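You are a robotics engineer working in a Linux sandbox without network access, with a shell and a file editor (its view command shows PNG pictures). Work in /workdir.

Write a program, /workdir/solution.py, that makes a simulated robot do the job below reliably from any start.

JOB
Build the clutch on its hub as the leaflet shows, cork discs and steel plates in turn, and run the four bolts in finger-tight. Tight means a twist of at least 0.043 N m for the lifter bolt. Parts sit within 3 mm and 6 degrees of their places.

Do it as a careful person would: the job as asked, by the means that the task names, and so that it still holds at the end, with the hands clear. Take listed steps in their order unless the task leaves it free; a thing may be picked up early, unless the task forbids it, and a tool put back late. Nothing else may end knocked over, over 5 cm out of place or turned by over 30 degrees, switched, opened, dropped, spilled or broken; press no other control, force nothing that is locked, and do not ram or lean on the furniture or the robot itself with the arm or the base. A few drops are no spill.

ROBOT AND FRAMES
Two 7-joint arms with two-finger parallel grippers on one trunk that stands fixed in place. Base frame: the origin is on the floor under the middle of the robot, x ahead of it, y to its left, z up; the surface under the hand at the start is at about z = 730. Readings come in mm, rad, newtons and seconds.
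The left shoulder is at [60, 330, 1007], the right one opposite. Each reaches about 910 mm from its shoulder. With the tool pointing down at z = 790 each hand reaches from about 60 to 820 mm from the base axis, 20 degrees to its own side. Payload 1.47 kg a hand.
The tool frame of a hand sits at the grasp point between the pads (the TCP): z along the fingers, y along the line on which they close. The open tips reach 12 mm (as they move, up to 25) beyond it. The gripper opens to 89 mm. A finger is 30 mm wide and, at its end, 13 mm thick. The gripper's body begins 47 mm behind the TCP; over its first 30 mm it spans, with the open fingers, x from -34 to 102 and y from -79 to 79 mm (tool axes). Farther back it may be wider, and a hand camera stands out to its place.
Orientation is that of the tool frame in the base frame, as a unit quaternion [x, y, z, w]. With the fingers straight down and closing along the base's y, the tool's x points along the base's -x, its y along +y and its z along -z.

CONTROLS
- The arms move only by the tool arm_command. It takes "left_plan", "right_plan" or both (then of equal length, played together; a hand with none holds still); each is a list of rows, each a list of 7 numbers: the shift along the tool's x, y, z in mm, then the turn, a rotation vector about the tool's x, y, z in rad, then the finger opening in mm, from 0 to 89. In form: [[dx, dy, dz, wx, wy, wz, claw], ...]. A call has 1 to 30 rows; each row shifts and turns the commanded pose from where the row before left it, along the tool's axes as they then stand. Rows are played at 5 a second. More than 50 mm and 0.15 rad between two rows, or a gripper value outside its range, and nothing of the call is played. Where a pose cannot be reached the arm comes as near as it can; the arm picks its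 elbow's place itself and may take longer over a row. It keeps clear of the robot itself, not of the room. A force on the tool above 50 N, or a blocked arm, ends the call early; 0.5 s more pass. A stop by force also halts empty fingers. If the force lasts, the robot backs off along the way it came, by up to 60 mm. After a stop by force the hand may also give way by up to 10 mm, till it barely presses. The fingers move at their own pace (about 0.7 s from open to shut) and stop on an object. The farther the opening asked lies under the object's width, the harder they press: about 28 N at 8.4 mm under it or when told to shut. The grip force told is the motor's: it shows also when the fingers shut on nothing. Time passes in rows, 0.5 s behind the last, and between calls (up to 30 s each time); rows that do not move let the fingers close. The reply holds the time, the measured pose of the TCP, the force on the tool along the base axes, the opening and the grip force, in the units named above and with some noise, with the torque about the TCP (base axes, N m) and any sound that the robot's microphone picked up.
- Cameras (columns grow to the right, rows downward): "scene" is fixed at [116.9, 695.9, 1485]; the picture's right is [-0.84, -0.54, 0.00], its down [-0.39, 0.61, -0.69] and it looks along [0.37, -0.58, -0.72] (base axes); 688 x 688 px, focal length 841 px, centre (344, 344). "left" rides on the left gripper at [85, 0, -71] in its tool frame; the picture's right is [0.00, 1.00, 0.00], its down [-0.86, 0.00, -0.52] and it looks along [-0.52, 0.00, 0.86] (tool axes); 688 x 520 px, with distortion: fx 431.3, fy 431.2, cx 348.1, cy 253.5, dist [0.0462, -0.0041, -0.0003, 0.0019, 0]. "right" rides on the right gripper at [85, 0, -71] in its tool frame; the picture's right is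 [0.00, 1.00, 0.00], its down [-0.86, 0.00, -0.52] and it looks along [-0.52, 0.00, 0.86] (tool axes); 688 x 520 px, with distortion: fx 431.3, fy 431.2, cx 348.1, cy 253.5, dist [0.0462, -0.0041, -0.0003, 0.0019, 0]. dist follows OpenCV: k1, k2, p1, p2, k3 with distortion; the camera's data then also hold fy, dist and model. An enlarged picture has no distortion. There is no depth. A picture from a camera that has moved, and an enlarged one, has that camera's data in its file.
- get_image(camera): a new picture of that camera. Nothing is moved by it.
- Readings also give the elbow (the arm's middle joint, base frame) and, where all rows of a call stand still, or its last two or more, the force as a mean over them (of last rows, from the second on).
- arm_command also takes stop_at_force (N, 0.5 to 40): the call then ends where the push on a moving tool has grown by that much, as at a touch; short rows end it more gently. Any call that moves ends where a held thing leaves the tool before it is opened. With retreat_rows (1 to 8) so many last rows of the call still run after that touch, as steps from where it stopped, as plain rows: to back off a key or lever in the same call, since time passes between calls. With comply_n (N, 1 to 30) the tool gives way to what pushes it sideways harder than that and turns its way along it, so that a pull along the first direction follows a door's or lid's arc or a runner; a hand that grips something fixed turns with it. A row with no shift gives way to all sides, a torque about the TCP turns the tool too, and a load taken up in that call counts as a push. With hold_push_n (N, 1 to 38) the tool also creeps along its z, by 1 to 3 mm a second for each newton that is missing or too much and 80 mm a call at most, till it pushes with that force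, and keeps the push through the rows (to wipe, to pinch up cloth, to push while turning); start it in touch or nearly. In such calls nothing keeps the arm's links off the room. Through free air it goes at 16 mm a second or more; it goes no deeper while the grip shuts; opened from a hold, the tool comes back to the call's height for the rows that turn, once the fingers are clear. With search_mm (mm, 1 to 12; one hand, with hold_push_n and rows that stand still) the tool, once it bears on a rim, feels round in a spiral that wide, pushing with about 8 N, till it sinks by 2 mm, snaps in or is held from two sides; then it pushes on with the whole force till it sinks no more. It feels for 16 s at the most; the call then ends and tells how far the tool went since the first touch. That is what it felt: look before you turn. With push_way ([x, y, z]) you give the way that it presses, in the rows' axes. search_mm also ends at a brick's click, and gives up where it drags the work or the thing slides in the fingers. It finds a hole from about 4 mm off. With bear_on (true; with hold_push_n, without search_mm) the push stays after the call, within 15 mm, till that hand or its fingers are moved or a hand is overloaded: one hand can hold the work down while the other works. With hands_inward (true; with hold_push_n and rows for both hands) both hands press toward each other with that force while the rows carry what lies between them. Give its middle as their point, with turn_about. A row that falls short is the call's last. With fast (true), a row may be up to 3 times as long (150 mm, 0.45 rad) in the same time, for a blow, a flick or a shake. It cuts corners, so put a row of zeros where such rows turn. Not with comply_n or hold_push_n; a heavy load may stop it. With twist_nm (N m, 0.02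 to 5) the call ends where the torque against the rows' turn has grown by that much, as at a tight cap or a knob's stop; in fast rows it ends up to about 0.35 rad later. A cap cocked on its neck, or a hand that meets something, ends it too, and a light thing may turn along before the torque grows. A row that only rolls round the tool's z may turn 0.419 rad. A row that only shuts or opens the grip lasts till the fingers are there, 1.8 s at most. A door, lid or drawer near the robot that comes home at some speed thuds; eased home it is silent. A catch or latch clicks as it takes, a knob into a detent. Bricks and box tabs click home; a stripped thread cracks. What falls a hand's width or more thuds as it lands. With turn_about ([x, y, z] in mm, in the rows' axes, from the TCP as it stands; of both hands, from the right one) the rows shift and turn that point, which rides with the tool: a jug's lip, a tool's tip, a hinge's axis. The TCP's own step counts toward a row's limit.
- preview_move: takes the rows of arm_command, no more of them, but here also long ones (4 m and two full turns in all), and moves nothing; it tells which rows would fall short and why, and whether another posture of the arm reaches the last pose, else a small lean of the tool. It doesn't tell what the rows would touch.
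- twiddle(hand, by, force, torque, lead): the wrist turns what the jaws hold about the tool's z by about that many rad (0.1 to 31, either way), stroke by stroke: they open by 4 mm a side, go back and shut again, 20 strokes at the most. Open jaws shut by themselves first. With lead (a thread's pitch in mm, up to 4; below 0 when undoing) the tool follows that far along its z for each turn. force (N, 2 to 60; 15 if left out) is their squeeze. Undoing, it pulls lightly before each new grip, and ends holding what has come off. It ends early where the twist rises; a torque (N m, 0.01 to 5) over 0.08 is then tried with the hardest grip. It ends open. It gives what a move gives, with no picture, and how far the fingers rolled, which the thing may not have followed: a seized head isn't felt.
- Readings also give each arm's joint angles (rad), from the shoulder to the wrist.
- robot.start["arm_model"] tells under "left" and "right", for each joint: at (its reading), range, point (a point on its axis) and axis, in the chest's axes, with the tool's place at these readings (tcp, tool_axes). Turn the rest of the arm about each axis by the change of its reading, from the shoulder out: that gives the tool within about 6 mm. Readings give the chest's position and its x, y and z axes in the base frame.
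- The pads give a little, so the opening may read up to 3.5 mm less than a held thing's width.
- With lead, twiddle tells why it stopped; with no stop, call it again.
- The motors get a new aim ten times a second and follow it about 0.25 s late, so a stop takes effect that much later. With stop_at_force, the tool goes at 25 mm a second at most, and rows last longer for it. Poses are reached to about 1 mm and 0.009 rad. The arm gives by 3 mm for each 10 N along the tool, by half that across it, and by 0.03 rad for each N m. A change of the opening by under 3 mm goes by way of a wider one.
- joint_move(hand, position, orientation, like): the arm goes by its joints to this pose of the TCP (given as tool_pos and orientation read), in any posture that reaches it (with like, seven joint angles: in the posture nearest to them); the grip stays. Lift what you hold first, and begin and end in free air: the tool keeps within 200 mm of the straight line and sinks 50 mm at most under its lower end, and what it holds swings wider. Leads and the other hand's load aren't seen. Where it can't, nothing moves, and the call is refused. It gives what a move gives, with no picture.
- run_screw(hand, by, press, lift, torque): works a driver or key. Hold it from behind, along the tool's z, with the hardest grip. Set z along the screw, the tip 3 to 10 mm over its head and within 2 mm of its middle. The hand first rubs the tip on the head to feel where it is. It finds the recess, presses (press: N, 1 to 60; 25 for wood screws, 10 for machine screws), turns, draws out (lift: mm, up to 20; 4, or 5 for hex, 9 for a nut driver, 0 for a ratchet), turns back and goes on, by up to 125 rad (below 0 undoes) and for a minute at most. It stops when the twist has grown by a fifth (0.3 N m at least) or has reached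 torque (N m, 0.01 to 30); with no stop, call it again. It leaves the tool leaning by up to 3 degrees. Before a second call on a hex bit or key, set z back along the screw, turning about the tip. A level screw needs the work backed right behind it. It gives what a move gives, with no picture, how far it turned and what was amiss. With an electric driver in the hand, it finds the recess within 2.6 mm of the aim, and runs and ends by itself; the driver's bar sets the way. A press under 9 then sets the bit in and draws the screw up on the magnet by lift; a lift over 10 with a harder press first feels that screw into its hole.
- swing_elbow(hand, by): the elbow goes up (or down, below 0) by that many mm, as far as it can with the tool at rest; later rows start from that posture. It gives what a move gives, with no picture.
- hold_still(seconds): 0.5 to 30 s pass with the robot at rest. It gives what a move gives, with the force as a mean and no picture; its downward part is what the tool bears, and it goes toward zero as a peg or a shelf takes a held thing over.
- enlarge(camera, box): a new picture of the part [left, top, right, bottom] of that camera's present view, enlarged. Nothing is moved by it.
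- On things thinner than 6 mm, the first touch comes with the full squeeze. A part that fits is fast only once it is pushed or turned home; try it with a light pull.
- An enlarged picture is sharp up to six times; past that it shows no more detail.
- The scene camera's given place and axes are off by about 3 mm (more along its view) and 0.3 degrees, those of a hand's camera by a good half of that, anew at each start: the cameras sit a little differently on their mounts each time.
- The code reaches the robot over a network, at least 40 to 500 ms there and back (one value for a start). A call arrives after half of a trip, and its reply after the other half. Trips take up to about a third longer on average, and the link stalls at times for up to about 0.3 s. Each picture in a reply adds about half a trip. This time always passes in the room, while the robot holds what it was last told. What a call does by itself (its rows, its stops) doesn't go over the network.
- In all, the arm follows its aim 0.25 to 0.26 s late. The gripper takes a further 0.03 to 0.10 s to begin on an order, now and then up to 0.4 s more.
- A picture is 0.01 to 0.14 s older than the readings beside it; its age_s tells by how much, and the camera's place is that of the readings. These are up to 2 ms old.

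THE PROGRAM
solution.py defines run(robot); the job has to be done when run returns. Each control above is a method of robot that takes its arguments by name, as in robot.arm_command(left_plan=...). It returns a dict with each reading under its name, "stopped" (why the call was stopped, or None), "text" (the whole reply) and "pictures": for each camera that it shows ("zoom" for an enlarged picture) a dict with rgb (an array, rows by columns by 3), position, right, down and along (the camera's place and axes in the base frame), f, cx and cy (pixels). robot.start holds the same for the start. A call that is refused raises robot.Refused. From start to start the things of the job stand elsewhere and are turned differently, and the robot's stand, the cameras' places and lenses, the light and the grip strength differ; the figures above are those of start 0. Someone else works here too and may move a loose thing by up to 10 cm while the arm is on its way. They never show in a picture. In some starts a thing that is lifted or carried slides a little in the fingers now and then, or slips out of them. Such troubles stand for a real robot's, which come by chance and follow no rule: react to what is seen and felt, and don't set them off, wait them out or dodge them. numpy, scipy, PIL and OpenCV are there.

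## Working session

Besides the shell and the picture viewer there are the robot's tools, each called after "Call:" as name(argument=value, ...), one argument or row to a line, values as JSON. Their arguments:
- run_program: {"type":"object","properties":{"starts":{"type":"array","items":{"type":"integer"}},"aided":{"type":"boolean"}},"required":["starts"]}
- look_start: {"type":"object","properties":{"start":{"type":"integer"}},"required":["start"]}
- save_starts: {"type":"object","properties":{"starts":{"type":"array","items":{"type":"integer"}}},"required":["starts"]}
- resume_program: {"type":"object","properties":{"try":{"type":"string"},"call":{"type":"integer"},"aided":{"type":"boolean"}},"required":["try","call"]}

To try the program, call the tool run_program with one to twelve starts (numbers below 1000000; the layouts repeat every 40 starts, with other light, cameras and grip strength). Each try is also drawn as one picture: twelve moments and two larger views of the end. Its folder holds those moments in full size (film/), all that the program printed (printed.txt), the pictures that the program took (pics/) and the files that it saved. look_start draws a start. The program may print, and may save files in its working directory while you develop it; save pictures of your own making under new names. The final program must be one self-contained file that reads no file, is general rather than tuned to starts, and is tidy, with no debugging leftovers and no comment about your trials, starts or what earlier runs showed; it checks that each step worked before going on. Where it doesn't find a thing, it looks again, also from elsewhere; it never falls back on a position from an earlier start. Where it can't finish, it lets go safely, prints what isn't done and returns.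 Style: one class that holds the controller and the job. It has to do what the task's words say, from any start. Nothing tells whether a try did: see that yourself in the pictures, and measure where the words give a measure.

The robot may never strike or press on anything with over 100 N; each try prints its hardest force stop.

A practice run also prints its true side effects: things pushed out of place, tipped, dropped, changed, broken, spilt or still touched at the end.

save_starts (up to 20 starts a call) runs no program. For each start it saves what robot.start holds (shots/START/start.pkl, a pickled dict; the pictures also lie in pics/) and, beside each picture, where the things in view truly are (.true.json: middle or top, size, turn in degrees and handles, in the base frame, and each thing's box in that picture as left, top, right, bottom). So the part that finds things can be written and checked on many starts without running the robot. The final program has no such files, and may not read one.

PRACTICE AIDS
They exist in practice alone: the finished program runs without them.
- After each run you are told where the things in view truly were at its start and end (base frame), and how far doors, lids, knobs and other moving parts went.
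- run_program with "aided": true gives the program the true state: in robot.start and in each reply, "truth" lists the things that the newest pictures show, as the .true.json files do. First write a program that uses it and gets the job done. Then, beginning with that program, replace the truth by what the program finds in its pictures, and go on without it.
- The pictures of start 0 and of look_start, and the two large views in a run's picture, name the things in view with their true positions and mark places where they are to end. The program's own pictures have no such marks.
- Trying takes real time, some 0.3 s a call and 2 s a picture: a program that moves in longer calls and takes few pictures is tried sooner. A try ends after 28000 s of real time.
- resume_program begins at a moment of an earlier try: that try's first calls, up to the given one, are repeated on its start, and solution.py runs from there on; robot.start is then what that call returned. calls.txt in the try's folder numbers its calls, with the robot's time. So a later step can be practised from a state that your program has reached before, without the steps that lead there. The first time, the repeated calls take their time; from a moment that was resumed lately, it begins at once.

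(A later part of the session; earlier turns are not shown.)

```bash
cd /workdir; cat src/o_find.py src/p_handle.py
```

```text
    # --------------------------------------------------------------- looking

    def covers_of(self, thing):
        return without([self.hub, *self.built, *self.loose], thing)

    def is_hidden(self, hand, tool, thing):
        """Whether the hub hides most of a thing from the camera of a hand at this pose."""
        camera = Record(pose=compose(tool, self.mount[hand]))
        return behind_things(skin(thing), camera, [self.hub, *self.built]).mean() > 0.6 and not self.is_on_hub(thing)

    def see_again(self, hand, thing, doubt):
        """Fits a thing anew where it is thought to be; tells whether it is there, as far as can be seen."""
        if self.is_hidden(hand, self.tool(hand), thing):
            log('  blind')  #D
            return True
        view = self.look(hand, skin(thing), 5 + 2 * np.sqrt(doubt[0, 0]))
        found = fit(view, thing.kind, thing.pose, doubt, self.covers_of(thing))
        log('  again', desc(found), 'moved', change_between(thing.pose, found.pose)[:3])  #D
        if convincing(found):
            thing.pose, thing.doubt = found.pose, found.doubt + camera_doubt(view, found)
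        return convincing(found)

    def find_hub(self):
        """Looks over the bench for the hub; tells whether it is found."""
        for x, y in ((470, -110), (470, 130), (470, -290), (640, -110), (640, 130), (340, 0)):
            hand = self.hands_for((x, y))[0]
            if self.view_from(hand, np.array([x, y, TABLE]), OVERVIEW):
                for point in hub_hints(plan_of(self.look(hand), BASE_TOP + 15))[:3]:
                    view = self.look(hand, point, 95)
                    foot = on_level(view, project(view, point), BASE_TOP + FLANGE_TOP) - FLANGE_TOP * UP
                    hub = max((fit(view, "hub", (foot, about_z(yaw)), spread(5, 1, 0.3, 5)) for yaw in (0, -15, 15)),
                              key=attrgetter("score"))
                    log('hub', desc(hub))  #D
                    if hub.score > LIKELY:
                        self.hub = hub
                        return True
        return False

    def see_hub(self, hand, view):
        """The hub and what is on it as this camera places them; while it is bare, the sighting is kept."""
        hub = self.hub
        if in_sight(view, skin(hub)).mean() > 0.6:
            found = fit(self.look(hand, skin(hub)), "hub", hub.pose, spread(2.5, 2, 0.3, 0.6), self.built)
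            log('  hub', desc(found))  #D
            hub = found if found.score > LIKELY else hub
        if hub is not self.hub and not self.built:
            self.sightings.append((*hub.pose[0][:2], heading(hub.pose[1][:, 0]), pixels_per_mm(view, hub.pose[0]) ** 2))
            x, y, yaw = np.average(np.array(self.sightings)[:, :3], 0, [row[3] for row in self.sightings])
            self.hub.pose = (np.array([x, y, BASE_TOP]), about_z(yaw))
        shift = compose(hub.pose, inverse(self.hub.pose))
        return [hub] + [Record(kind=part.kind, pose=compose(shift, part.pose)) for part in self.built]

    def map_bench(self, plan):
        """Adds to the map of the bench, and from it finds the edge by the wall and the foot of the leaflet."""
        ground = opened(plan.wood | plan.yellow | plan.green | plan.blue, 4).astype(np.uint8)
        outlines = cv2.findContours(ground, cv2.RETR_EXTERNAL, cv2.CHAIN_APPROX_SIMPLE)[0]
        cv2.drawContours(self.bench, [line for line in outlines if cv2.contourArea(line) > 2000], -1, 1, cv2.FILLED)
        self.plain |= opened(plan.shown & (abs(plan.edges) < 0.3), 12)
        offset = GRID - self.hub.pose[0][:2]
        inside = ((offset > WORK_AREA[0]) & (offset < WORK_AREA[1])).all(-1)
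        rows, columns = ((self.bench * inside).sum(axis) > 40 for axis in (1, 0))
        self.bench_edge = min([self.bench_edge, *GRID[0, columns, 1]])
        beyond = np.cumsum(opened(self.bench == 0, 16) & (offset[..., 0] > 265), 0) > 0
        self.area = cv2.erode(np.uint8(np.outer(rows, columns) & ~beyond), disc(8)) > 0
        feet = GRID[beyond.argmax(0), np.arange(GRID.shape[1])][beyond.any(0) & inside.any(0)][::7]
        self.leaflet = np.array([(x + 8 + 0.4 * z, y, TABLE + z, 12) for x, y in feet for z in range(0, 300, 15)
                                 if x < self.hub.pose[0][0] + WORK_AREA[1][0] - 40]).reshape(-1, 4)

    def note(self, hand, point, kinds, fixed):
        """Looks closely at a hint, and lists the part that is there if it is a new one."""
        view = self.look(hand, point, SHAPES[kinds[0]].radius + 18)
        floor = BASE_TOP if over_base(self.hub, point) or kinds[0] not in SLIM else TABLE + 3
        found = recognise(view, point, kinds, floor, fixed + (self.loose if kinds == ROUND else []))
        log('  hint', kinds[0], point[:2], 'proof %.2f' % found.proof, desc(found))  #D
        if not convincing(found, 0.17 if found.kind == "star" else 0.06):
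            return
        wide = found.kind in ROUND
        taken = [middle(other) for other in self.loose + fixed[1:] if (other.kind in ROUND) == wide]
        taken += [] if wide else [to_world(fixed[0].pose, (*screw, 3)) for screw in SCREWS]
        apart = norm(project(view, np.reshape(taken, (-1, 3))) - project(view, middle(found)))
        if (apart > (3 if wide else 8) * pixels_per_mm(view, point)).all():
            found.doubt, found.failures = found.doubt + camera_doubt(view, found), 0
            self.loose.append(found)
            log('NEW', desc(found))  #D

    def take_stock(self, hand, centre, reach):
        """Brings the list of loose parts up to date, as far as the camera sees them round a point."""
        view = self.look(hand)
        fixed = self.see_hub(hand, view) if norm((self.hub.pose[0] - centre)[:2]) < reach + 70 else [self.hub, *self.built]
        from_above = view.pose[1][2, 2] < -0.75
        if from_above:
            self.map_bench(plan_of(view, TABLE))
        for thing in list(self.loose):
            points = skin(thing)
            shown = (in_sight(view, points) & ~behind_things(points, view, fixed)).mean()
            if shown > 0.6 and norm((middle(thing) - centre)[:2]) < reach:
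                if not self.see_again(hand, thing, thing.doubt + camera_doubt(view, thing)) and shown > 0.8:
                    self.loose = without(self.loose, thing)
                    log('GONE', desc(thing))  #D
        plan = plan_of(view, PART_LEVEL)
        if from_above:
            self.ground = np.where(plan.shown, ground_in(plan, fixed + self.loose), self.ground)
        allowed = self.area & (norm(GRID - centre[:2]) < reach) & (cv2.erode(np.uint8(plan.shown), disc(6)) > 0)
        unseen = allowed & (cv2.erode(np.uint8(plan.shown), disc(20)) > 0) & from_above
        for _ in range(12):
            hints = round_hints(plan, fixed + self.loose, unseen)
            if not hints:
                break
            unseen &= ~footprint(hints[0], 8)
            self.note(hand, hints[0], ROUND, fixed)
        if self.lacks("star"):
            for point in star_hints(plan, allowed & ~explained_by(plan, fixed + self.of_kind("gold"), 6))[:2]:
                self.note(hand, point, ("star",), fixed)
        for kind in filter(self.lacks, SLIM):
            for point in patch_hints(plan, fixed + self.loose, allowed, kind)[:8]:
                self.note(hand, point, (kind,), fixed)

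    def inspect(self, point, distance, slopes=(90, 75, 62), bearings=range(0, 360, 45)):
        """Takes stock round a point with whichever camera can get there."""
        for hand in self.hands_for(point):
            if self.view_from(hand, point, distance, slopes, bearings):
                log('inspect', hand, point, distance, slopes)  #D
                self.take_stock(hand, point, 0.6 * distance)
                return

    def stations(self):
        """Points that cover the work area, those on the right of the hub first."""
        offsets = [(-20, -110), (205, -110), (205, -345), (-20, -345), (-20, 125), (205, 125), (205, 360), (-20, 360)]
        return [np.r_[self.hub.pose[0][:2] + offset, TABLE] for offset in offsets]

    def peek_under(self, bearing):
        """Takes stock of what lies under the hub's flange on one side."""
        point = self.hub.pose[0] + 25 * spoke(float(bearing)) + 8 * UP
        self.inspect(point, 210, (33, 40), (bearing, bearing - 20, bearing + 20))

    def survey(self):
        for point in self.stations():
            self.inspect(point, OVERVIEW)
        for bearing in (135, 225, 315, 45):
            self.peek_under(bearing)

    def of_kind(self, kind):
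        return [thing for thing in self.loose if thing.kind == kind]

    def lacks(self, kind):
        """Whether fewer parts of a kind are known than are still to be fitted."""
        return len(self.of_kind(kind)) < sum(name == kind for name, _ in STEPS[len(self.built):])

    def search(self, kind, count):
        """Looks round, and again from elsewhere, till so many parts of a kind are known; tells whether they are."""
        looks = [partial(self.inspect, self.hub.pose[0], 300)]
        looks += [partial(self.peek_under, bearing) for bearing in range(0, 360, 60) if kind in SLIM]
        looks += [partial(self.inspect, point, distance, slopes)
                  for distance, slopes in ((OVERVIEW, (90, 75)), (320, (58, 70))) for point in self.stations()]
        while looks and len(self.of_kind(kind)) < count:
            looks.pop(0)()
        return len(self.of_kind(kind)) >= count

    # ------------------------------------------------------------ picking up

    def tries_at(self, pose):
        """How often the fingers have been set to work at about this pose."""
        return sum(norm(pose[0] - position) < 15 and abs(np.diag(axes.T @ pose[1])).min() > 0.88 for position, axes in self.tried)

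    def clash(self, pose, opening):
        """How far the finger tips at this pose would be in a rib, a board or the bench."""
        x, y = np.mgrid[-15:16:2, -9:10:2].reshape(2, -1)
        tips = to_world(pose, np.c_[x, y + np.sign(y) * opening / 2, np.full(len(x), tip_reach(opening))])
        return (self.ground[cells_of(tips)] - tips[:, 2]).max()

    def can_fit(self, hand, thing, grip, obstacles):
        """Whether a grip lets a hand put a thing on the hub without taking hold of it anew."""
        if thing.kind not in SLIM:
            return True
        load = as_load(thing, compose(thing.pose, grip.local), grip.width)
        if load.held[1][2, 2] > -0.62 or stands(thing, 10):
            return load.held[1][2, 2] <= -0.62
        position = next(position for kind, position in STEPS[len(self.built):] if kind == thing.kind)
        return any(depth < POST_TOP - 2 for _, depth in self.turns_for(hand, load, position, obstacles))

    def best_grip(self, thing):
        """The grip that suits a thing best, with its hand, or None."""
        obstacles, over_hub = self.surroundings(thing), (self.hub.pose[0] + 100 * UP, hand_axes(180, 0))
        handicaps = {hand: 2 * rank + 2 * (self.posture(hand, over_hub) is None) + 3 * self.setbacks.count((hand, thing.kind))
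                     for rank, hand in enumerate(self.hands_for(middle(thing)))}
        grips = [(grip, compose(thing.pose, grip.local)) for grip in grips_on(thing)]
        grips = [(grip.cost + 4 * self.tries_at(pose) + 3 * np.clip(self.clash(pose, grip.opening) + 0.3, 0, 3), grip, pose)
                 for grip, pose in grips]
        least, best = np.inf, None
        for cost, grip, pose in sorted(grips, key=itemgetter(0)):
            if cost + min(handicaps.values()) >= least:
                break
            room = self.room(pose, obstacles, grip.opening, grip.width)
            cost += 1.2 * max(0, 4 - room) * (not grip.floored) + 6 * self.is_hidden(HANDS[0], pose, thing)
            stops = [(pose[0] + HOVER * grip.way + z * UP, pose[1]) for z in (0, 25, 60, 100)]
            for hand, handicap in handicaps.items():
                strain = self.strain(hand, pose, obstacles) if room > -0.3 and cost + handicap < least else None
                if strain is None or cost + handicap + strain >= least or not all(
                        self.room(stop, obstacles, grip.opening) > min(room, 2) - 0.5
                        and self.strain(hand, stop, obstacles) is not None for stop in stops):
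                    continue
                final = self.can_fit(hand, thing, grip, obstacles)
                total = cost + handicap + strain + 8 * (not final)
                if total < least:
                    least, best = total, Record(**vars(grip), hand=hand, final=final, total=total)
                    best.note = ('grip', hand, thing.kind, 'cost %.1f room %.1f' % (least, room), 'final' if final else 'TRANSFER', 'at', to_world(thing.pose, grip.point), 'tilt %.0f below %.1f width %.1f clash %.1f' % (degrees_between(thing.pose[1][:, 2], UP), grip.below, grip.width, self.clash(pose, grip.opening)), 'z', pose[1][:, 2])  #D
        return best

    def close_in(self, hand, thing, grip):
        """Brings the open fingers round a thing; tells whether they are where they should be."""
        for _ in range(3):
            before, goal = self.push(hand), compose(thing.pose, grip.local)
            free = self.slide(hand, (goal[0] + grip.floored * UP, goal[1]), 3, stop_at_force=8)
            if grip.floored or not free:
                self.press(hand, 3, -grip.way)
            bears = self.push(hand) - before > 1.7
            if not self.see_again(hand, thing, spread(1, 1, 1, 1)):
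                return False
            miss = to_world(self.tool(hand), to_local(grip.local, grip.point)) - to_world(thing.pose, grip.point)
            depth, aside = grip.below - miss @ grip.way, abs(miss @ goal[1][:, 1])
            log('  close in', miss, 'depth %.1f of %.1f aside %.1f' % (depth, grip.below, aside), 'push %.1f' % (self.push(hand) - before))  #D
            if aside < 2.5 and depth > grip.least and (bears or grip.floored or depth < grip.below + 1.4):
                return True
            if bears and aside < 2.5:
                return False
            self.shift(hand, 4 * grip.way)
        return False

    def push(self, hand):
        return self.state[hand + "_force"][2]

    def holds(self, hand):
        load = self.load[hand]
        return load is not None and self.opening(hand) > load.width - 2.2

    def has_lost(self, hand):
        return self.load[hand] is not None and not self.holds(hand)

    def see_load(self, hand, doubt, also=()):
        """Measures where the held thing sits in the hand; gives the picture, or None if it is not seen."""
        load = self.load[hand]
        guess = Record(kind=load.kind, pose=compose(self.tool(hand), load.held))
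        view = self.look(hand, np.vstack([skin(guess), *also]), 3)
        found = fit(view, load.kind, guess.pose, doubt)
        log('  load sc %.2f' % found.score, 'slid', change_between(load.held, compose(inverse(view.tool), found.pose)) * [1, 1, 1, 57, 57, 57], 'opening', self.opening(hand), self.state[hand + '_finger_force'])  #D
        if found.score < 0.4:
            return None
        load.held = compose(inverse(view.tool), found.pose)
        return view

    def lift_off(self, hand):
        """Raises the held thing, first drawing it out from under the hub's flange and the discs on it."""
        points = to_local(self.hub.pose, self.load_points(hand, self.aim[hand]))
        overhang = CORK_TEETH if self.built else FLANGE
        under = (norm(points[:, :2]) < overhang + 2) & (points[:, 2] < FLANGE_TOP)
        if under.any():
            self.shift(hand, UP * np.clip(FLANGE_TOP - 7 - points[under, 2].max(), 0.5, 12), 3)
            way = unit(points.mean(0) * [1, 1, 0]) @ self.hub.pose[1].T
            self.shift(hand, way * (overhang + 3.5 - norm(points[:, :2]).min()), 4, stop_at_force=10)
        self.shift(hand, 26 * UP, 5)

    def drag(self, hand, thing, grip):
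        """Slides a disc or plate off what it lies on, with the shut fingers on its rim."""
        centre, length = middle(thing), 32
        others = np.vstack([skin(other) for other in [self.hub, *self.loose] if norm(middle(other) - centre) > 40])
        outward = unit(to_world(thing.pose, grip.point) - centre)
        way = max((outward, -outward), key=lambda way: min(60, norm((others - centre - length * way)[:, :2]).min())
                  * self.area[cells_of(centre + 60 * way)][0])
        self.set_claw(hand, 2)
        self.shift(hand, -20 * grip.way, 2, stop_at_force=3)
        self.shift(hand, length * way, 4, hold_push_n=4, push_way=(-grip.way @ self.aim[hand][1]).tolist())
        self.shift(hand, 20 * grip.way)
        thing.pose = (thing.pose[0] + length * way, thing.pose[1])
        log('DRAGGED', desc(thing), way)  #D

    def pick_up(self, thing, grip):
        """One go at picking a thing up; tells whether it is in the hand."""
        log(*grip.note)  #D
        hand, pose, thick = grip.hand, compose(thing.pose, grip.local), False
        self.make_way_for(hand)
        self.set_claw(hand, grip.opening)
        self.tried.append(pose)
        if not self.travel(hand, (pose[0] + HOVER * grip.way, pose[1])):
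            return False
        if self.see_again(hand, thing, thing.doubt + spread(1, 1, 1, 1)) and self.close_in(hand, thing, grip):
            self.load[hand] = as_load(thing, self.tool(hand), grip.width)
            self.set_claw(hand, grip.claw, 2)
            log('  shut', self.opening(hand), self.state[hand + '_finger_force'], self.state[hand + '_force'])  #D
            thick = self.opening(hand) > grip.width + 1.3
            if self.holds(hand) and not thick:
                self.lift_off(hand)
                if self.holds(hand) and self.see_load(hand, spread(1.5, 1.5, 3, 3)):
                    self.load[hand].width = self.opening(hand)
                    self.loose = without(self.loose, thing)
                    return True
            self.let_go(hand, grip.opening)
        self.shift(hand, HOVER * grip.way)
        if thing.kind in RINGS and not self.is_on_hub(thing) and (thick or thing.failures % 4 == 0):
            self.drag(hand, thing, grip)
        return False

    def let_go(self, hand, opening):
        self.load[hand] = None
        self.set_claw(hand, opening, 2)

    # ---------------------------------------------------------------- fitting

    def tool_for(self, load, place, height):
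        """The tool's pose that holds a load over its place on the hub, at a height."""
        goal = compose(self.hub.pose, (np.r_[place[0][:2], height], place[1]))
        return compose(goal, inverse(load.held))

    def turns_for(self, hand, load, position, obstacles):
        """The ways to turn a load over its position, best first: each a place and the height it can go down to."""
        mouth, choices = DRUM_TOP if load.kind in RINGS else POST_TOP, []
        heights = np.arange(mouth + 6, max(position[2], mouth - 12), -0.5)
        for angle in range(0, 360, SHAPES[load.kind].period if load.kind not in SLIM else 15):
            place = (np.array(position, float), about_z(angle))
            strains = [self.strain(hand, self.tool_for(load, place, mouth + rise), obstacles, 0.4) for rise in (0, 50)]
            if None in strains:
                continue
            clear = bisect(heights, False, key=lambda z: self.room(self.tool_for(load, place, z), obstacles,
                                                                   load.width + RELEASE, load.width) < 0.8)
            if clear:
                depth = heights[clear - 1]
                choices.append((max(strains) + 0.25 * depth + max(0, depth - mouth + 6), place, depth))
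        if load is self.load[hand]: log('turns', [(round(float(c[0]), 1), round(float(c[2]), 1)) for c in sorted(choices, key=itemgetter(0))[:4]])  #D
        return [choice[1:] for choice in sorted(choices, key=itemgetter(0))]

    def hub_in(self, view, part):
        """The hub's pose as this view shows it, from whatever lies nearest to the part's place."""
        if part.kind in RINGS:
            return fit(view, "hub", self.hub.pose, spread(1.2, 0.8, 0.3, 0.3), [part, *self.built])
        if part.kind in ("gold", "spring"):
            return fit(view, "posts", self.hub.pose, spread(1.2, 0.5, 0.05, 0.3))
        mark = next(thing for thing in self.built if thing.kind == ("gold" if part.kind == "star" else "star"))
        covers = [thing for thing in (part, *self.built) if thing.kind == part.kind]
        found = fit(view, mark.kind, mark.pose, spread(1.2, 0.5, 0.5, 0.5), covers)
        return Record(pose=(self.hub.pose[0] + found.pose[0] - mark.pose[0], self.hub.pose[1]), score=found.score)

    def line_up(self, hand, place, height, tolerance, tries=6):
        """Brings the load over its place until the picture shows it within the tolerance."""
        load, goal = self.load[hand], (np.r_[place[0][:2], height], place[1])
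        posts = to_world(self.hub.pose, [(*post, POST_TOP) for post in POSTS])
        offsets = [np.zeros(3)]
        for attempt in range(tries):
            pose = self.tool_for(load, place, height)
            self.slide(hand, (pose[0] + np.mean(offsets[-3:], 0), pose[1]), 3, stop_at_force=6)
            view = self.holds(hand) and self.see_load(hand, spread(0.7, 0.7, 1.5, 1.5), [posts - 7, posts + 7])
            if not view:
                return False
            part = Record(kind=load.kind, pose=compose(view.tool, load.held))
            hub = self.hub_in(view, part)
            miss = change_between(compose(hub.pose, goal), part.pose)
            log('  miss', miss * [1, 1, 1, 57, 57, 57], 'hub', to_world(hub.pose, goal[0]) - to_world(self.hub.pose, goal[0]), 'sc %.2f' % hub.score, 'F', self.state[hand + '_force'])  #D
            if norm(miss[:2]) < tolerance * (1 + 0.15 * attempt) and norm(miss[3:]) < 0.04:
                return True
            asked = to_world(self.aim[hand], load.held[0]) - to_world(self.hub.pose, goal[0])
            offsets.append((asked - miss[:3]) * [1, 1, 0])
        return norm(miss[:2]) < 2.5 * tolerance

    def sink(self, hand, way_down, enough):
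        """Lowers the load onto the posts; tells whether it went down far enough."""
        start = self.tool(hand)[0][2]
        if not self.shift(hand, -way_down * UP, 1.2, stop_at_force=3.5) and start - self.tool(hand)[0][2] < enough:
            self.press(hand, 5, rows=2, search_mm=2.5)
        log('  sank %.1f of %.1f' % (start - self.tool(hand)[0][2], way_down), self.state[hand + '_force'])  #D
        return start - self.tool(hand)[0][2] >= enough

    def put_on(self, hand, position):
        """Takes the load to where it can be let go, unless it slips out; gives its place as it is turned, or None."""
        load = self.load[hand]
        kind, mouth = load.kind, DRUM_TOP if load.kind in RINGS else POST_TOP
        over = {"cork": 0.7, "steel": 0.7, "bolt": 5}.get(kind, 2)
        for turned, depth in self.turns_for(hand, load, position, self.obstacles(hand))[:4]:
            height = max(depth, mouth + over)
            if self.travel(hand, self.tool_for(load, turned, height + 14)) or self.has_lost(hand):
                break
        else:
            return None
        for _ in range(3):
            lined_up = self.holds(hand) and self.line_up(hand, turned, height, 0.9 if kind in RINGS else 0.7)
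            if lined_up and (kind in RINGS or self.sink(hand, height - depth, height - max(depth + 1, mouth - 2.5))):
                return turned
            if self.has_lost(hand):
                return turned
            self.shift(hand, 6 * UP, 3)
        return None

    # ------------------------------------------------------------------ bolts

    def height_of(self, thing):
        return to_local(self.hub.pose, thing.pose[0])[2]

    def see_bolt(self, hand, bolt):
        """Measures a bolt in its post; gives the way from the finger tips to their place on its head, or None."""
        view = self.look(hand, to_world(self.hub.pose, [(*post, POST_TOP + 6) for post in POSTS]), 12)
        hub = self.hub_in(view, bolt)
        seat = to_local(self.hub.pose, bolt.pose[0])
        found = fit(view, "bolt", (to_world(hub.pose, seat), bolt.pose[1]), spread(0.5, 2, 3, 3), any_twist=True)
        seat[2] = to_local(hub.pose, found.pose[0])[2]
        log('  bolt', desc(found), to_local(hub.pose, found.pose[0]), 'hub sc %.2f' % hub.score)  #D
        if min(found.score, hub.score) < 0.4:
            return None
        bolt.pose, bolt.seen = (to_world(self.hub.pose, seat), found.pose[1]), True
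        return to_world(hub.pose, seat + 16.3 * UP) - to_world(view.tool, tip_reach(10) * UP)

    def strokes(self, hand, offset, rolls):
        """Moves by an offset and turns a bolt by strokes of so many rows; tells whether they met a twist."""
        start = (self.aim[hand][0] + offset, self.aim[hand][1])
        rows = [(0, 4), *[(ROLL, 4)] * rolls, (0, 4), (0, 15), *[(-ROLL, 15)] * rolls, (0, 15)]
        rows = [[0, 0, 0, 0, 0, np.radians(roll), claw] for roll, claw in rows] * (29 // len(rows))
        if self.play(hand, [[*offset @ start[1], 0, 0, 0, 15]] + rows, twist_nm=FINGER_TIGHT):
            return False
        met = "torque" in self.state["stopped"]
        self.set_claw(hand, 15)
        self.slide(hand, start)
        return met

    def run_in(self, hand, bolt):
        """Turns a bolt with the fingers until it is down on its post and tight; tells whether it is.

        Beside other bolts the fingers only have room while they close along a side of the square of posts.
        """
        crowded = any(other.kind == "bolt" and 10 < norm(other.pose[0] - bolt.pose[0]) < 36 for other in self.built)
        self.set_claw(hand, 15)
        obstacles, over, choices = self.obstacles(hand), bolt.pose[0] + (tip_reach(10) + 26) * UP, []
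        for rolls, side in product((2,) if crowded else (5, 2), range(0, 360, 90)):
            sweep = [(over, self.hub.pose[1] @ hand_axes(side + ROLL * (1 - k), 0)) for k in range(rolls + 1)]
            strains = [self.strain(hand, pose, obstacles) for pose in sweep]
            if (self.hub.pose[0] - over) @ sweep[0][1][:, 0] > 0 and None not in strains:
                choices.append((max(strains) - rolls, rolls, sweep[0]))
        rolls = next((rolls for _, rolls, pose in sorted(choices, key=itemgetter(0)) if self.travel(hand, pose)), 0)
        if not rolls:
            return False
        met = tight = False
        for _ in range(36):
            before = heading(bolt.pose[1][:, 0])
            miss = self.see_bolt(hand, bolt)
            if miss is None:
                break
            log('HEIGHT %.1f' % self.height_of(bolt), 'hex %.1f' % wrap(heading(bolt.pose[1][:, 0]), 60), miss, self.state['t'])  #D
            tight = (met and abs(wrap(heading(bolt.pose[1][:, 0]) - before, 60)) < 4
                     and self.height_of(bolt) < BOLT_SEAT + 1.8)
            if tight:
                break
            if norm(miss) > 2.6:
                self.shift(hand, miss * 0.85, 2, stop_at_force=6)
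            met = norm(miss) <= 2.6 and self.strokes(hand, 0.4 * miss - rolls * 0.12 * UP, rolls)
        self.shift(hand, 25 * UP)
        return tight
```

```bash
cd /workdir; cat src/q_job.py; cat dev/hooks.py dev/build.py dev/x8.py
```

```text
    # --------------------------------------------------------- clearing a way

    def free_spots(self, radius, near):
        """Places on the bench with room for a part, flat ones close to a point first."""
        taken = footprint(np.vstack([skin(thing) for thing in [self.hub, *self.loose]]), 6) | ~self.area
        room, flat = (CELL * cv2.distanceTransform(np.uint8(mask), cv2.DIST_L2, 3)[::8, ::8] for mask in (~taken, self.plain))
        cost = (norm(GRID[::8, ::8] - near[:2]) / 100 + 3 * (flat < radius) + np.maximum(0, radius + 50 - room) / 10
                + 3 * (norm(GRID[::8, ::8] - self.hub.pose[0][:2]) < radius + 150))
        fits = room > radius + 15
        return GRID[::8, ::8][fits][np.argsort(cost[fits])]

    def parking_poses(self, hand):
        """Poses that hold the load over free spots, as nearly as may be the way it will rest there."""
        load, obstacles = self.load[hand], self.obstacles(hand)

        def unrest(lean):
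            axes = hand_axes(0, lean) @ load.held[1]
            tip = tipping(load.kind, axes)
            return norm(tip) + 0.15 * (abs((turn(tip) @ axes)[2, 2]) < 0.8)

        axes = hand_axes(0, min(range(-30, 56), key=unrest))
        tip = tipping(load.kind, axes @ load.held[1])
        axes = turn(tip * (norm(tip) < 0.2)) @ axes
        height = TABLE + 3 - self.lowest(hand, (np.zeros(3), axes))
        for spot in self.free_spots(SHAPES[load.kind].radius, (self.aim[hand][0] + self.hub.pose[0]) / 2)[:120:3]:
            poses = [compose((np.r_[spot, height], about_z(yaw)), (-axes @ load.held[0] * [1, 1, 0], axes))
                     for yaw in range(0, 360, 30)]
            strains = [(self.strain(hand, pose, obstacles, 0.5), pose) for pose in poses
                       if self.room(pose, obstacles, load.width + 9, floor=RIB_TOP) > 5]
            yield from (pose for _, pose in sorted((pair for pair in strains if pair[0] is not None), key=itemgetter(0)))

    def let_go_at(self, hand, tool):
        """The load as it will rest once it is let go at a pose of the tool."""
        load = self.load[hand]
        origin, axes = compose(tool, load.held)
        centre = UP * SHAPES[load.kind].height / 2
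        rest = turn(tipping(load.kind, axes)) @ axes
        origin = origin + axes @ centre - rest @ centre
        origin[2] = self.ground[cells_of(origin)][0] - (SURFACES[load.kind] @ rest[2]).min()
        return Record(kind=load.kind, pose=(origin, rest), failures=0, doubt=spread(2, 3, 5, 3))

    def is_handy(self, thing):
        """Whether a thing can be taken with ease from where it lies straight to the hub."""
        return thing.kind not in SLIM or getattr(self.best_grip(thing), "total", np.inf) < 5

    def park(self, hand):
        """Sets the load down on a free spot of the bench, or failing that where it is."""
        opening = self.load[hand].width + 9
        handy = (pose for pose in islice(self.parking_poses(hand), 24) if self.is_handy(self.let_go_at(hand, pose)))
        any(self.travel(hand, (position + 18 * UP, axes)) or self.has_lost(hand)
            for position, axes in islice(chain(handy, self.parking_poses(hand)), 6))
        if self.holds(hand):
            self.shift(hand, (TABLE - 1 - self.lowest(hand, self.aim[hand])) * UP, 1.5, stop_at_force=2.5)
        self.loose.append(self.let_go_at(hand, self.tool(hand)))
        log('PARKED', desc(self.loose[-1]), 'z', self.aim[hand][1][:, 2], self.holds(hand))  #D
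        self.let_go(hand, opening)
        self.shift(hand, 30 * UP, 6)

    def in_way_of(self, shove, thing):
        """The other loose parts that the hand or the thing would meet in a shove."""
        stops, path = stops_of(shove), middle(thing) + np.outer(np.linspace(0, shove.length, 12), shove.way)
        near = [other for other in without(self.loose, thing) if norm(middle(other) - path[6]) < 250]
        return [other for other in near if cdist(path, skin(other)).min() < SHAPES[thing.kind].radius + 3
                or any(self.room(stop, balls(skin(other), 0), shove.opening, floor=0) < 1.5 for stop in stops)]

    def best_shove(self, thing):
        """The shove that suits a thing best, with its hand and the parts that are to be moved first, or None."""
        fixed = self.surroundings(*self.loose)
        near = fixed[norm(fixed[:, :3] - middle(thing)) < 260]
        least, best = np.inf, None
        for shove in sorted(shoves_for(thing, near, self.hub), key=attrgetter("cost")):
            if shove.cost >= least:
                break
            stops = stops_of(shove)
            if any(self.room(stop, near, shove.opening, floor=TABLE + 5) < 0 for stop in stops):
                continue
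            blockers = self.in_way_of(shove, thing)
            movable = [other for other in blockers if self.off_axis(other) > CORK_TEETH + 3 and other.failures < 4]
            cost = shove.cost + 3 * self.tries_at(shove.start) + 5 * len(blockers) - 3 * len(movable)
            for hand in HANDS if cost < least else ():
                strains = [self.strain(hand, stop, fixed) for stop in (stops[0], stops[6], self.lifted(hand, stops[-1]))]
                if None not in strains and cost + 0.5 * max(strains) < least:
                    least, best = cost + 0.5 * max(strains), Record(**vars(shove), hand=hand, blockers=movable)
                    best.note = ('SHOVE', hand, desc(thing), 'rel', middle(thing) - self.hub.pose[0], 'way', shove.way, shove.length, 'slope %.0f' % np.degrees(np.arcsin(-shove.start[1][2, 2])), 'bite %.0f' % ((to_world(shove.start, [0, -np.sign(shove.start[1][2, 1]) * shove.opening / 2, tip_reach(shove.opening)]) - middle(thing)) @ unit(shove.start[1][:, 2] * [1, 1, 0])), 'cost %.1f' % least, 'blockers', [(o.kind, (middle(o) - self.hub.pose[0]).round()[:2].tolist()) for o in blockers])  #D
        return best

    def shove(self, thing, shove):
        """Pushes a thing with the side of a finger to where it can be gripped; the finger feels its way in."""
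        hand, (position, axes), before = shove.hand, shove.start, middle(thing)
        landing = position - shove.inward + 3 * UP
        self.tried.append(shove.start)
        self.make_way_for(hand)
        self.set_claw(hand, shove.opening)
        if not self.travel(hand, (landing - DRAW_BACK * axes[:, 2], axes)):
            return
        if self.slide(hand, (landing, axes), 4, stop_at_force=4):
            self.press(hand, 2)
            log('  touched', self.aim[hand][0] - position, self.state[hand + '_force'])  #D
            self.shift(hand, max(1.1, position[2] - 4 - self.aim[hand][0][2]) * UP)
            if not self.shift(hand, shove.inward, 1.5, stop_at_force=3):
                self.shift(hand, -1.5 * unit(shove.inward))
            log('  in', self.aim[hand][0] - position, self.state[hand + '_force'])  #D
            self.shift(hand, shove.length * shove.way, 3, stop_at_force=18)
            log('  shoved', self.aim[hand][0] - position, self.state[hand + '_force'])  #D
            thing.pose = (thing.pose[0] + shove.way * ((self.aim[hand][0] - position) @ shove.way - 5), thing.pose[1])
            self.shift(hand, -3 * shove.way - unit(shove.inward), 3)
            self.shift(hand, -shove.inward, 3)
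        self.shift(hand, -DRAW_BACK * axes[:, 2], 6)
        thing.failures = 0
        if not self.look_at(thing) and self.lacks(thing.kind) and over_base(self.hub, before):
            self.peek_under(heading(before + middle(thing) - 2 * self.hub.pose[0]))

    # --------------------------------------------------------------- fetching

    def off_axis(self, thing):
        return norm((middle(thing) - self.hub.pose[0])[:2])

    def look_at(self, thing):
        """Takes stock close to a thing; tells whether it is still there."""
        place = middle(thing)
        if thing.kind in SLIM and self.off_axis(thing) < FLANGE + 6 and self.height_of(thing) < FLANGE_TOP:
            self.peek_under(heading(place - self.hub.pose[0]))
        else:
            self.inspect(place, CLOSE_VIEW)
        if any(other is thing for other in self.loose):
            return True
        if not any(norm(middle(other) - place) < 40 for other in self.of_kind(thing.kind)):
            self.inspect(place, OVERVIEW)
        return False

    def is_on_hub(self, thing):
        return self.height_of(thing) > FLANGE_TOP - 2

    def effort(self, thing):
        """How hard a part is to take; one that is left on the hub comes before all others."""
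        return (8 * any(lies_on(other, thing) for other in self.loose) - 3 * any(lies_on(thing, other) for other in self.loose)
                - 1000 * self.is_on_hub(thing) + thing.failures + 2 * (not stands(thing))
                + max(self.off_axis(thing) / 200, (80 - self.off_axis(thing)) / 4))

    def top_of_pile(self, thing):
        for _ in range(4):
            thing = next((other for other in self.loose if lies_on(other, thing)), thing)
        return thing

    def take(self, wanted):
        """One go at a part or at what is in its way, by a grip or else a shove; gives the hand that holds it, or None."""
        if not self.look_at(wanted):
            return None
        thing = self.top_of_pile(wanted)
        grip = self.best_grip(thing)
        shove = self.best_shove(thing) if grip is None or thing.failures % 4 == 3 and thing.kind not in ROUND else None
        if shove: log(*shove.note)  #D
        if shove and not shove.blockers:
            self.shove(thing, shove)
            return None
        if shove:
            thing = min(shove.blockers, key=self.effort)
            grip = self.best_grip(thing) if self.look_at(thing) else None
        elif grip is None and thing is not wanted:
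            thing, grip = wanted, self.best_grip(wanted)
        thing.failures += 1 if grip else 4
        if not grip: log('NO GRIP', desc(thing), 'rel', middle(thing) - self.hub.pose[0])  #D
        if not (grip and self.pick_up(thing, grip)):
            return None
        self.load[grip.hand].final = grip.final
        return grip.hand

    def fetch(self, kind):
        """Picks up a part of a kind so that it can be fitted; gives the hand that holds it, or None."""
        for _ in range(20):
            if not self.search(kind, 1):
                break
            hand = self.take(min(self.of_kind(kind), key=self.effort))
            if hand and self.load[hand].kind == kind and self.load[hand].final:
                return hand
            if hand:
                self.park(hand)
        return None

    # --------------------------------------------------------------- building

    def see_on_hub(self, hand, kind, place):
        """The part that has been let go over a place, with its pose taken against the hub, or None."""
        if not self.view_from(hand, self.hub.pose[0] + DRUM_TOP * UP, 220, (62, 72, 52)):
            return None
        points = skin(self.hub)
        view = self.look(hand, points[points[:, 2] > BASE_TOP + 15], 10)
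        seat = Record(kind=kind, pose=compose(self.hub.pose, place))
        hub = fit(view, "hub", self.hub.pose, spread(1.5, 1.5, 0.3, 0.3), [seat, *self.built])
        rises = np.arange(0, (DRUM_TOP if kind in RINGS else POST_TOP) + 4 - place[0][2], 6)
        found = max((fit(view, kind, compose(hub.pose, (place[0] + rise * UP, place[1])), spread(1, 3, 4, 2),
                         [hub], kind == "spring") for rise in rises), key=attrgetter("score"))
        log('RESULT', desc(found), to_local(hub.pose, found.pose[0]), 'for', place[0], 'hub %.2f' % hub.score)  #D
        found.pose, found.failures = compose(self.hub.pose, compose(inverse(hub.pose), found.pose)), 0
        return found if found.score > LIKELY else None

    def misfit(self, part, place):
        """How far a part is from its place: sideways and upward in mm, tilt and twist in degrees."""
        offset, axes = compose(inverse(compose(self.hub.pose, place)), part.pose)
        twist = 0 if part.kind in SLIM else wrap(heading(axes[:, 0]), SHAPES[part.kind].period)
        return np.array([norm(offset[:2]), offset[2], degrees_between(axes[:, 2], UP), twist])

    def settle(self, hand, part, twist):
        """Presses lightly on both sides of a disc or plate on the drum and turns it back by its twist.

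        One finger meets its high side first and draws it outward, off the rim of the drum.
        """
        self.set_claw(hand, 85)
        high = heading(-part.pose[1][:, 2])
        obstacles, over = self.obstacles(hand), self.hub.pose[0] + (DRUM_TOP + 14 + tip_reach(85)) * UP
        poses = [(over, hand_axes(high + side + aside, 0)) for aside, side in product((0, 25, -25), (90, -90))]
        if any(self.travel(hand, pose) for pose in poses if self.strain(hand, pose, obstacles) is not None):
            self.shift(hand, (self.height_of(part) - DRUM_TOP - 14) * UP, 2, stop_at_force=3)
            x, y, _ = 0.5 * spoke(high) @ self.aim[hand][1]
            rolls = [np.radians(twist) / 4] * 4 if abs(twist) > 2.5 else [0.04, -0.04, -0.04, 0.04]
            rows = [(x, y, 0)] * 3 + [(0, 0, roll) for roll in rolls] + [(-x, -y, 0)] * 3
            self.play(hand, [[dx, dy, 0, 0, 0, roll, 85] for dx, dy, roll in rows], hold_push_n=3)
            self.shift(hand, (over[2] - self.aim[hand][0][2]) * UP, 5)

    def seat(self, hand, kind, place):
        """Checks the part that has been let go and helps it down; tells whether it is in its place."""
        for attempt in range(7):
            part = self.see_on_hub(hand, kind, place) or self.see_on_hub(hand, kind, place)
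            if part is None:
                return False
            miss = self.misfit(part, place)
            if (abs(miss) < (2.4, 2.2, 4.5, 4.5)).all():
                self.built.append(part)
                return True
            log('MISFIT', miss)  #D
            if miss[1] < -2.2 and kind in RINGS:
                return False
            if kind not in RINGS or miss[0] > 4 or attempt == 6:
                break
            self.settle(hand, part, miss[3])
        part.doubt = spread(1.5, 1.5, 2, 2)
        self.loose.append(part)
        return False

    def tighten(self, hand, place):
        """Runs in the bolt that has been let go in its post; tells whether it is there."""
        bolt = Record(kind="bolt", pose=compose(self.hub.pose, place), seen=False, tight=False)
        self.built.append(bolt)
        for worker in (hand, hand, other_than(hand)):
            self.make_way_for(worker)
            bolt.tight = self.run_in(worker, bolt)
            if bolt.tight:
                break
        if not bolt.seen:
            self.built.pop()
        return bolt.seen

    def add_part(self, kind, position):
        """Fetches a part and fits it; tells whether it is in its place."""
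        for _ in range(8):
            hand = self.fetch(kind)
            if hand is None:
                return False
            turned = self.put_on(hand, position)
            if turned is None and self.holds(hand):
                self.setbacks.append((hand, kind))
                self.park(hand)
                continue
            spot = to_world(self.tool(hand), self.load[hand].held[0])
            if self.has_lost(hand): log('LOST', kind, spot, 'rel', spot - self.hub.pose[0])  #D
            self.let_go(hand, self.load[hand].width + RELEASE)
            self.shift(hand, 25 * UP, 8)
            over_hub = turned is not None and norm((spot - self.hub.pose[0])[:2]) < FLANGE
            if over_hub and (self.tighten(hand, turned) if kind == "bolt" else self.seat(hand, kind, turned)):
                return True
            self.inspect(np.r_[spot[:2], TABLE], 330)
        return False

    def build(self):
        """Builds the clutch; gives what is not done, or None."""
        for hand in HANDS:
            self.swing_to(hand, self.ready_pose(hand), self.posture(hand, self.ready_pose(hand)))
            self.set_claw(hand, WIDE_OPEN)
            self.calibrate(hand)
        if not self.find_hub():
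            return "the hub was not found, so nothing is built"
        self.survey()
        for t in sorted(self.loose, key=attrgetter('kind')): log('LOOSE', middle(t), desc(t))  #D
        return self.follow_leaflet()

    def follow_leaflet(self):
        for number, (kind, position) in list(enumerate(STEPS))[len(self.built):]:
            log('STEP', number, kind, self.state['t'], 'cpu %.0f wall %.0f' % (_time.process_time(), wall()), _WAIT)  #D
            if not self.add_part(kind, position):
                return "these parts are not fitted: " + ", ".join(NAMES[name] for name, _ in STEPS[number:])
        slack = sum(part.kind == "bolt" and not part.tight for part in self.built)
        return f"{slack} of the bolts did not come tight" if slack else None

    def work(self):
        """Does the job, then empties the hands and takes them clear."""
        try:
            undone = self.build()
        except self.robot.Refused as refusal:
            undone = f"the work was broken off with {len(self.built)} of {len(STEPS)} parts fitted ({refusal})"
        for hand in HANDS:
            if self.load[hand]:
                self.park(hand)
            self.rest(hand)
        print(f"Not done: {undone}." if undone else "The clutch is built and its four bolts are finger-tight.")


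def run(robot):
    Clutch(robot).work()


# ---- development hooks (not part of the final program)
import zlib as _zlib, pickle as _pk, os as _os, time as _time
np.set_printoptions(precision=2, suppress=True, linewidth=200, legacy='1.25')
_LOG = open('log.txt', 'a', buffering=1) if _os.path.basename(_os.getcwd()) not in ('dev', 'workdir') else None
_N = [0, 0]
RESUME = None
LIMIT, WALL, _OVER, _WAIT, _T0 = 3600, 6600, [], {}, _os.times()[4]
def wall(): return _os.times()[4] - _T0
def log(*a):
    print('[%d/%d]' % tuple(_N), *a, file=_LOG)
def desc(t): return '%s %s tilt %.1f yaw %.1f sc %.2f' % (t.kind, t.pose[0], degrees_between(t.pose[1][:, 2], UP), heading(t.pose[1][:, 0]), getattr(t, 'score', 0))
def _hook():
    call, picture, init = Clutch.call, Clutch.picture, Clutch.__init__
    last = [None]
    def call2(self, control, **k):
        self._q = {h: self.joints(h) for h in HANDS}
        if last[0] not in (None, 'enlarge'):
            with open('states.pk', 'ab') as f: _pk.dump((_N[0], _zlib.compress(_pk.dumps({a: b for a, b in self.__dict__.items() if a not in ('robot', 'state', 'views')}), 1)), f)
        if (self.state['t'] > LIMIT or wall() > WALL) and not _OVER:
            _OVER.append(1); log('TIME LIMIT'); raise self.robot.Refused('time limit of the trial')
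        t0 = wall(); r = call(self, control, **k); _N[0] += 1; last[0] = control; _WAIT[control] = round(_WAIT.get(control, 0) + wall() - t0, 1)
        if r.get('stopped'): log(control, 'STOP', r['stopped'].split(';')[0].split('(the readings')[0][:110].replace('the force on the tool changed by as much as was asked', 'touch'))
        for key in r:
            if 'sound' in key or 'heard' in key: log('SOUND', r[key])
        if control == 'joint_move':
            q = np.array(r[k['hand'] + '_joint angles'])
            if abs(q - k['like']).max() > 0.3: log('JOINTS DIFFER', np.degrees(q).round(), 'asked', np.degrees(k['like']).round(), r[k['hand'] + '_tool_pos'], r[k['hand'] + '_elbow'])
        if control == 'twiddle' or 'search_mm' in k: log(' | '.join(l for l in r['text'].split('\n') if not l.startswith(('left', 'right', 'chest', 't:')))[:420])
        return r
    def picture2(self, hand, box=(0, 0, *FRAME)):
        v = picture(self, hand, box); _N[1] += 1
        d = dict(png=cv2.imencode('.jpg', v.rgb[..., ::-1], [1, 97, cv2.IMWRITE_JPEG_SAMPLING_FACTOR, cv2.IMWRITE_JPEG_SAMPLING_FACTOR_444])[1], pose=v.pose, tool=v.tool, focal=v.focal, centre=v.centre, hand=hand, opening=self.opening(hand), n=tuple(_N), aim=self.aim[hand], measured=self.measured(hand), q=self.state[hand + '_joint angles'], truth=self.state.get('truth'))
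        with open('views.pk', 'ab') as f: _pk.dump(d, f)
        return v
    def init2(self, robot):
        if 'arm_model' not in robot.start: robot.start['arm_model'] = _pk.load(open('/workdir/runs/007_start0/arm.pkl', 'rb'))
        extra = 'chest position' not in robot.start
        if extra: robot.start.update(robot.hold_still(seconds=.5))
        init(self, robot)
        if RESUME:
            _N[0] = RESUME[1] + extra; path = '/workdir/runs/%s/states.pk' % RESUME[0]
            if _os.path.exists(path):
                with open(path, 'rb') as f:
                    while True:
                        try: n, d = _pk.load(f)
                        except EOFError: break
                        if n <= RESUME[1]: keep = d
                    self.__dict__.update(_pk.loads(_zlib.decompress(keep) if keep[0] == 0x78 else keep))
                for h in HANDS:
                    if norm(self.aim[h][0] - self.measured(h)[0]) > 3: self.aim[h] = self.measured(h)
    Clutch.call, Clutch.picture, Clutch.__init__ = call2, picture2, init2
_hook()
import glob,sys,re
src=''.join(open(f).read() for f in sorted(glob.glob('/workdir/src/*.py')))
if sys.argv[1:]==['final']:
    src=''.join(l for l in src.splitlines(True) if not l.rstrip().endswith('#D'))
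else:
    src+=open('/workdir/dev/hooks.py').read()
    for a in sys.argv[1:]:
        if ':' in a: src=src.replace('RESUME = None','RESUME = (%r, %s)'%tuple(a.split(':')))
        else: src+='\n\n'+open(f'/workdir/dev/{a}.py').read()
open('/workdir/solution.py','w').write(src); compile(src,'solution.py','exec'); print(len(src.splitlines()),'lines')
def _clear(self):
    log('CLEAR', self.state['t'])
    known = dict.fromkeys(SLIM, len(POSTS))
    for _ in range(10):
        if self.state['t'] > 900 or wall() > 900: break
        for kind in SLIM:
            self.search(kind, known[kind])
            known[kind] = min(known[kind], len(self.of_kind(kind)))
        close = [t for t in self.loose if t.kind in SLIM and (self.off_axis(t) < 66 or t.kind == 'bolt' and not stands(t, 10) or t.pose[1][2, 2] < -0.8 and t.kind == 'bolt') and t.failures < 8 and not hasattr(t, 'done')]
        if not close: break
        hand = self.take(min(close, key=self.effort))
        if hand:
            final = self.load[hand].final
            self.park(hand)
            if final: self.loose[-1].done = True
    log('END', self.state['t'], [(t.kind, round(float(self.off_axis(t))), round(float(degrees_between(t.pose[1][:, 2], UP)))) for t in self.loose if t.kind in SLIM])
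    return 'test'
Clutch.follow_leaflet = _clear
```

```bash
cd /workdir/dev; cat ed.py fake.py; ls -la /tmp/boltcases.pk; cat lg.sh cl.sh; cp -r ../src ../src_bak_2020; df -h /workdir | tail -1; du -sh ../runs
```

```text
def sub(p,a,b,n=1):
    p=p if '/' in p else [f for f in __import__('glob').glob('/workdir/src/*.py') if f.split('/')[-1].startswith(p)][0]
    s=open(p).read(); assert a in s,(p,a); assert n==0 or s.count(a)==1,('many',a); open(p,'w').write(s.replace(a,b))
def cut(p,a,b,new):
    p=p if '/' in p else [f for f in __import__('glob').glob('/workdir/src/*.py') if f.split('/')[-1].startswith(p)][0]
    s=open(p).read(); i=s.index(a); j=s.index(b,i) if b else len(s); open(p,'w').write(s[:i]+new+s[j:])
from lib import *
def fake(start=0):
    S=pickle.load(open(f'/workdir/shots/{start}/start.pkl','rb')); S['arm_model']=pickle.load(open('/workdir/runs/007_start0/arm.pkl','rb')); c=Clutch(Record(start=S,Refused=ValueError))
    def swing_to(hand,pose,angles):
        c.aim[hand]=pose; c.state[hand+'_joint angles']=angles; c.state[hand+'_tool_pos']=pose[0]; c.state[hand+'_orientation']=Rotation.from_matrix(pose[1]).as_quat(); return True
    def set_claw(hand,o,rows=1): c.state[hand+'_opening']=o; c.claw[hand]=o
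    c.swing_to=swing_to; c.set_claw=set_claw; c.calibrate=lambda h:0
    return c
def restore(run,call=None):
    c=fake(); d0=None
    with open(glob.glob(f'/workdir/runs/{run}*/states.pk')[0] if not os.path.exists(f'/workdir/runs/{run}') else f'/workdir/runs/{run}/states.pk','rb') as f:
        while 1:
            try: n,d=pickle.load(f)
            except EOFError: break
            if call is None or n<=call: d0=d
    c.__dict__.update(pickle.loads(__import__('zlib').decompress(d0) if d0[0]==0x78 else d0))
    for h in HANDS:
        q=c.__dict__.get('_q',{}).get(h); q=c.posture(h,c.aim[h]) if q is None else q
        c.swing_to(h,c.aim[h],q); c.state[h+'_opening']=c.load[h].width if c.load[h] else c.claw[h]
    return c
-rw-r--r-- 1 agent agent 240176255 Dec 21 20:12 /tmp/boltcases.pk
#!/bin/bash
# usage: lg.sh run fromstep [tostep]
awk -v a="STEP $2 " -v b="STEP ${3:-99} " 'index($0,a){p=1} index($0,b){p=0} p' /workdir/runs/$1/log.txt | grep -v "peaks\| travel \|  again\| hub hub\|  hint" | cut -c1-${W:-170}
#!/bin/bash
# usage: cl.sh run  -> the clearing stage of a log
awk '/ CLEAR /{p=1} /STEP 0 |CLEARED/{p=0} p' /workdir/runs/$1/log.txt | grep -v "peaks\| travel \|  again\| hub hub\|  hint\|carry\|inspect" | cut -c1-${W:-170}
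/dev/vda        252G  9.1G   73G  12% /
7.0G	../runs
```

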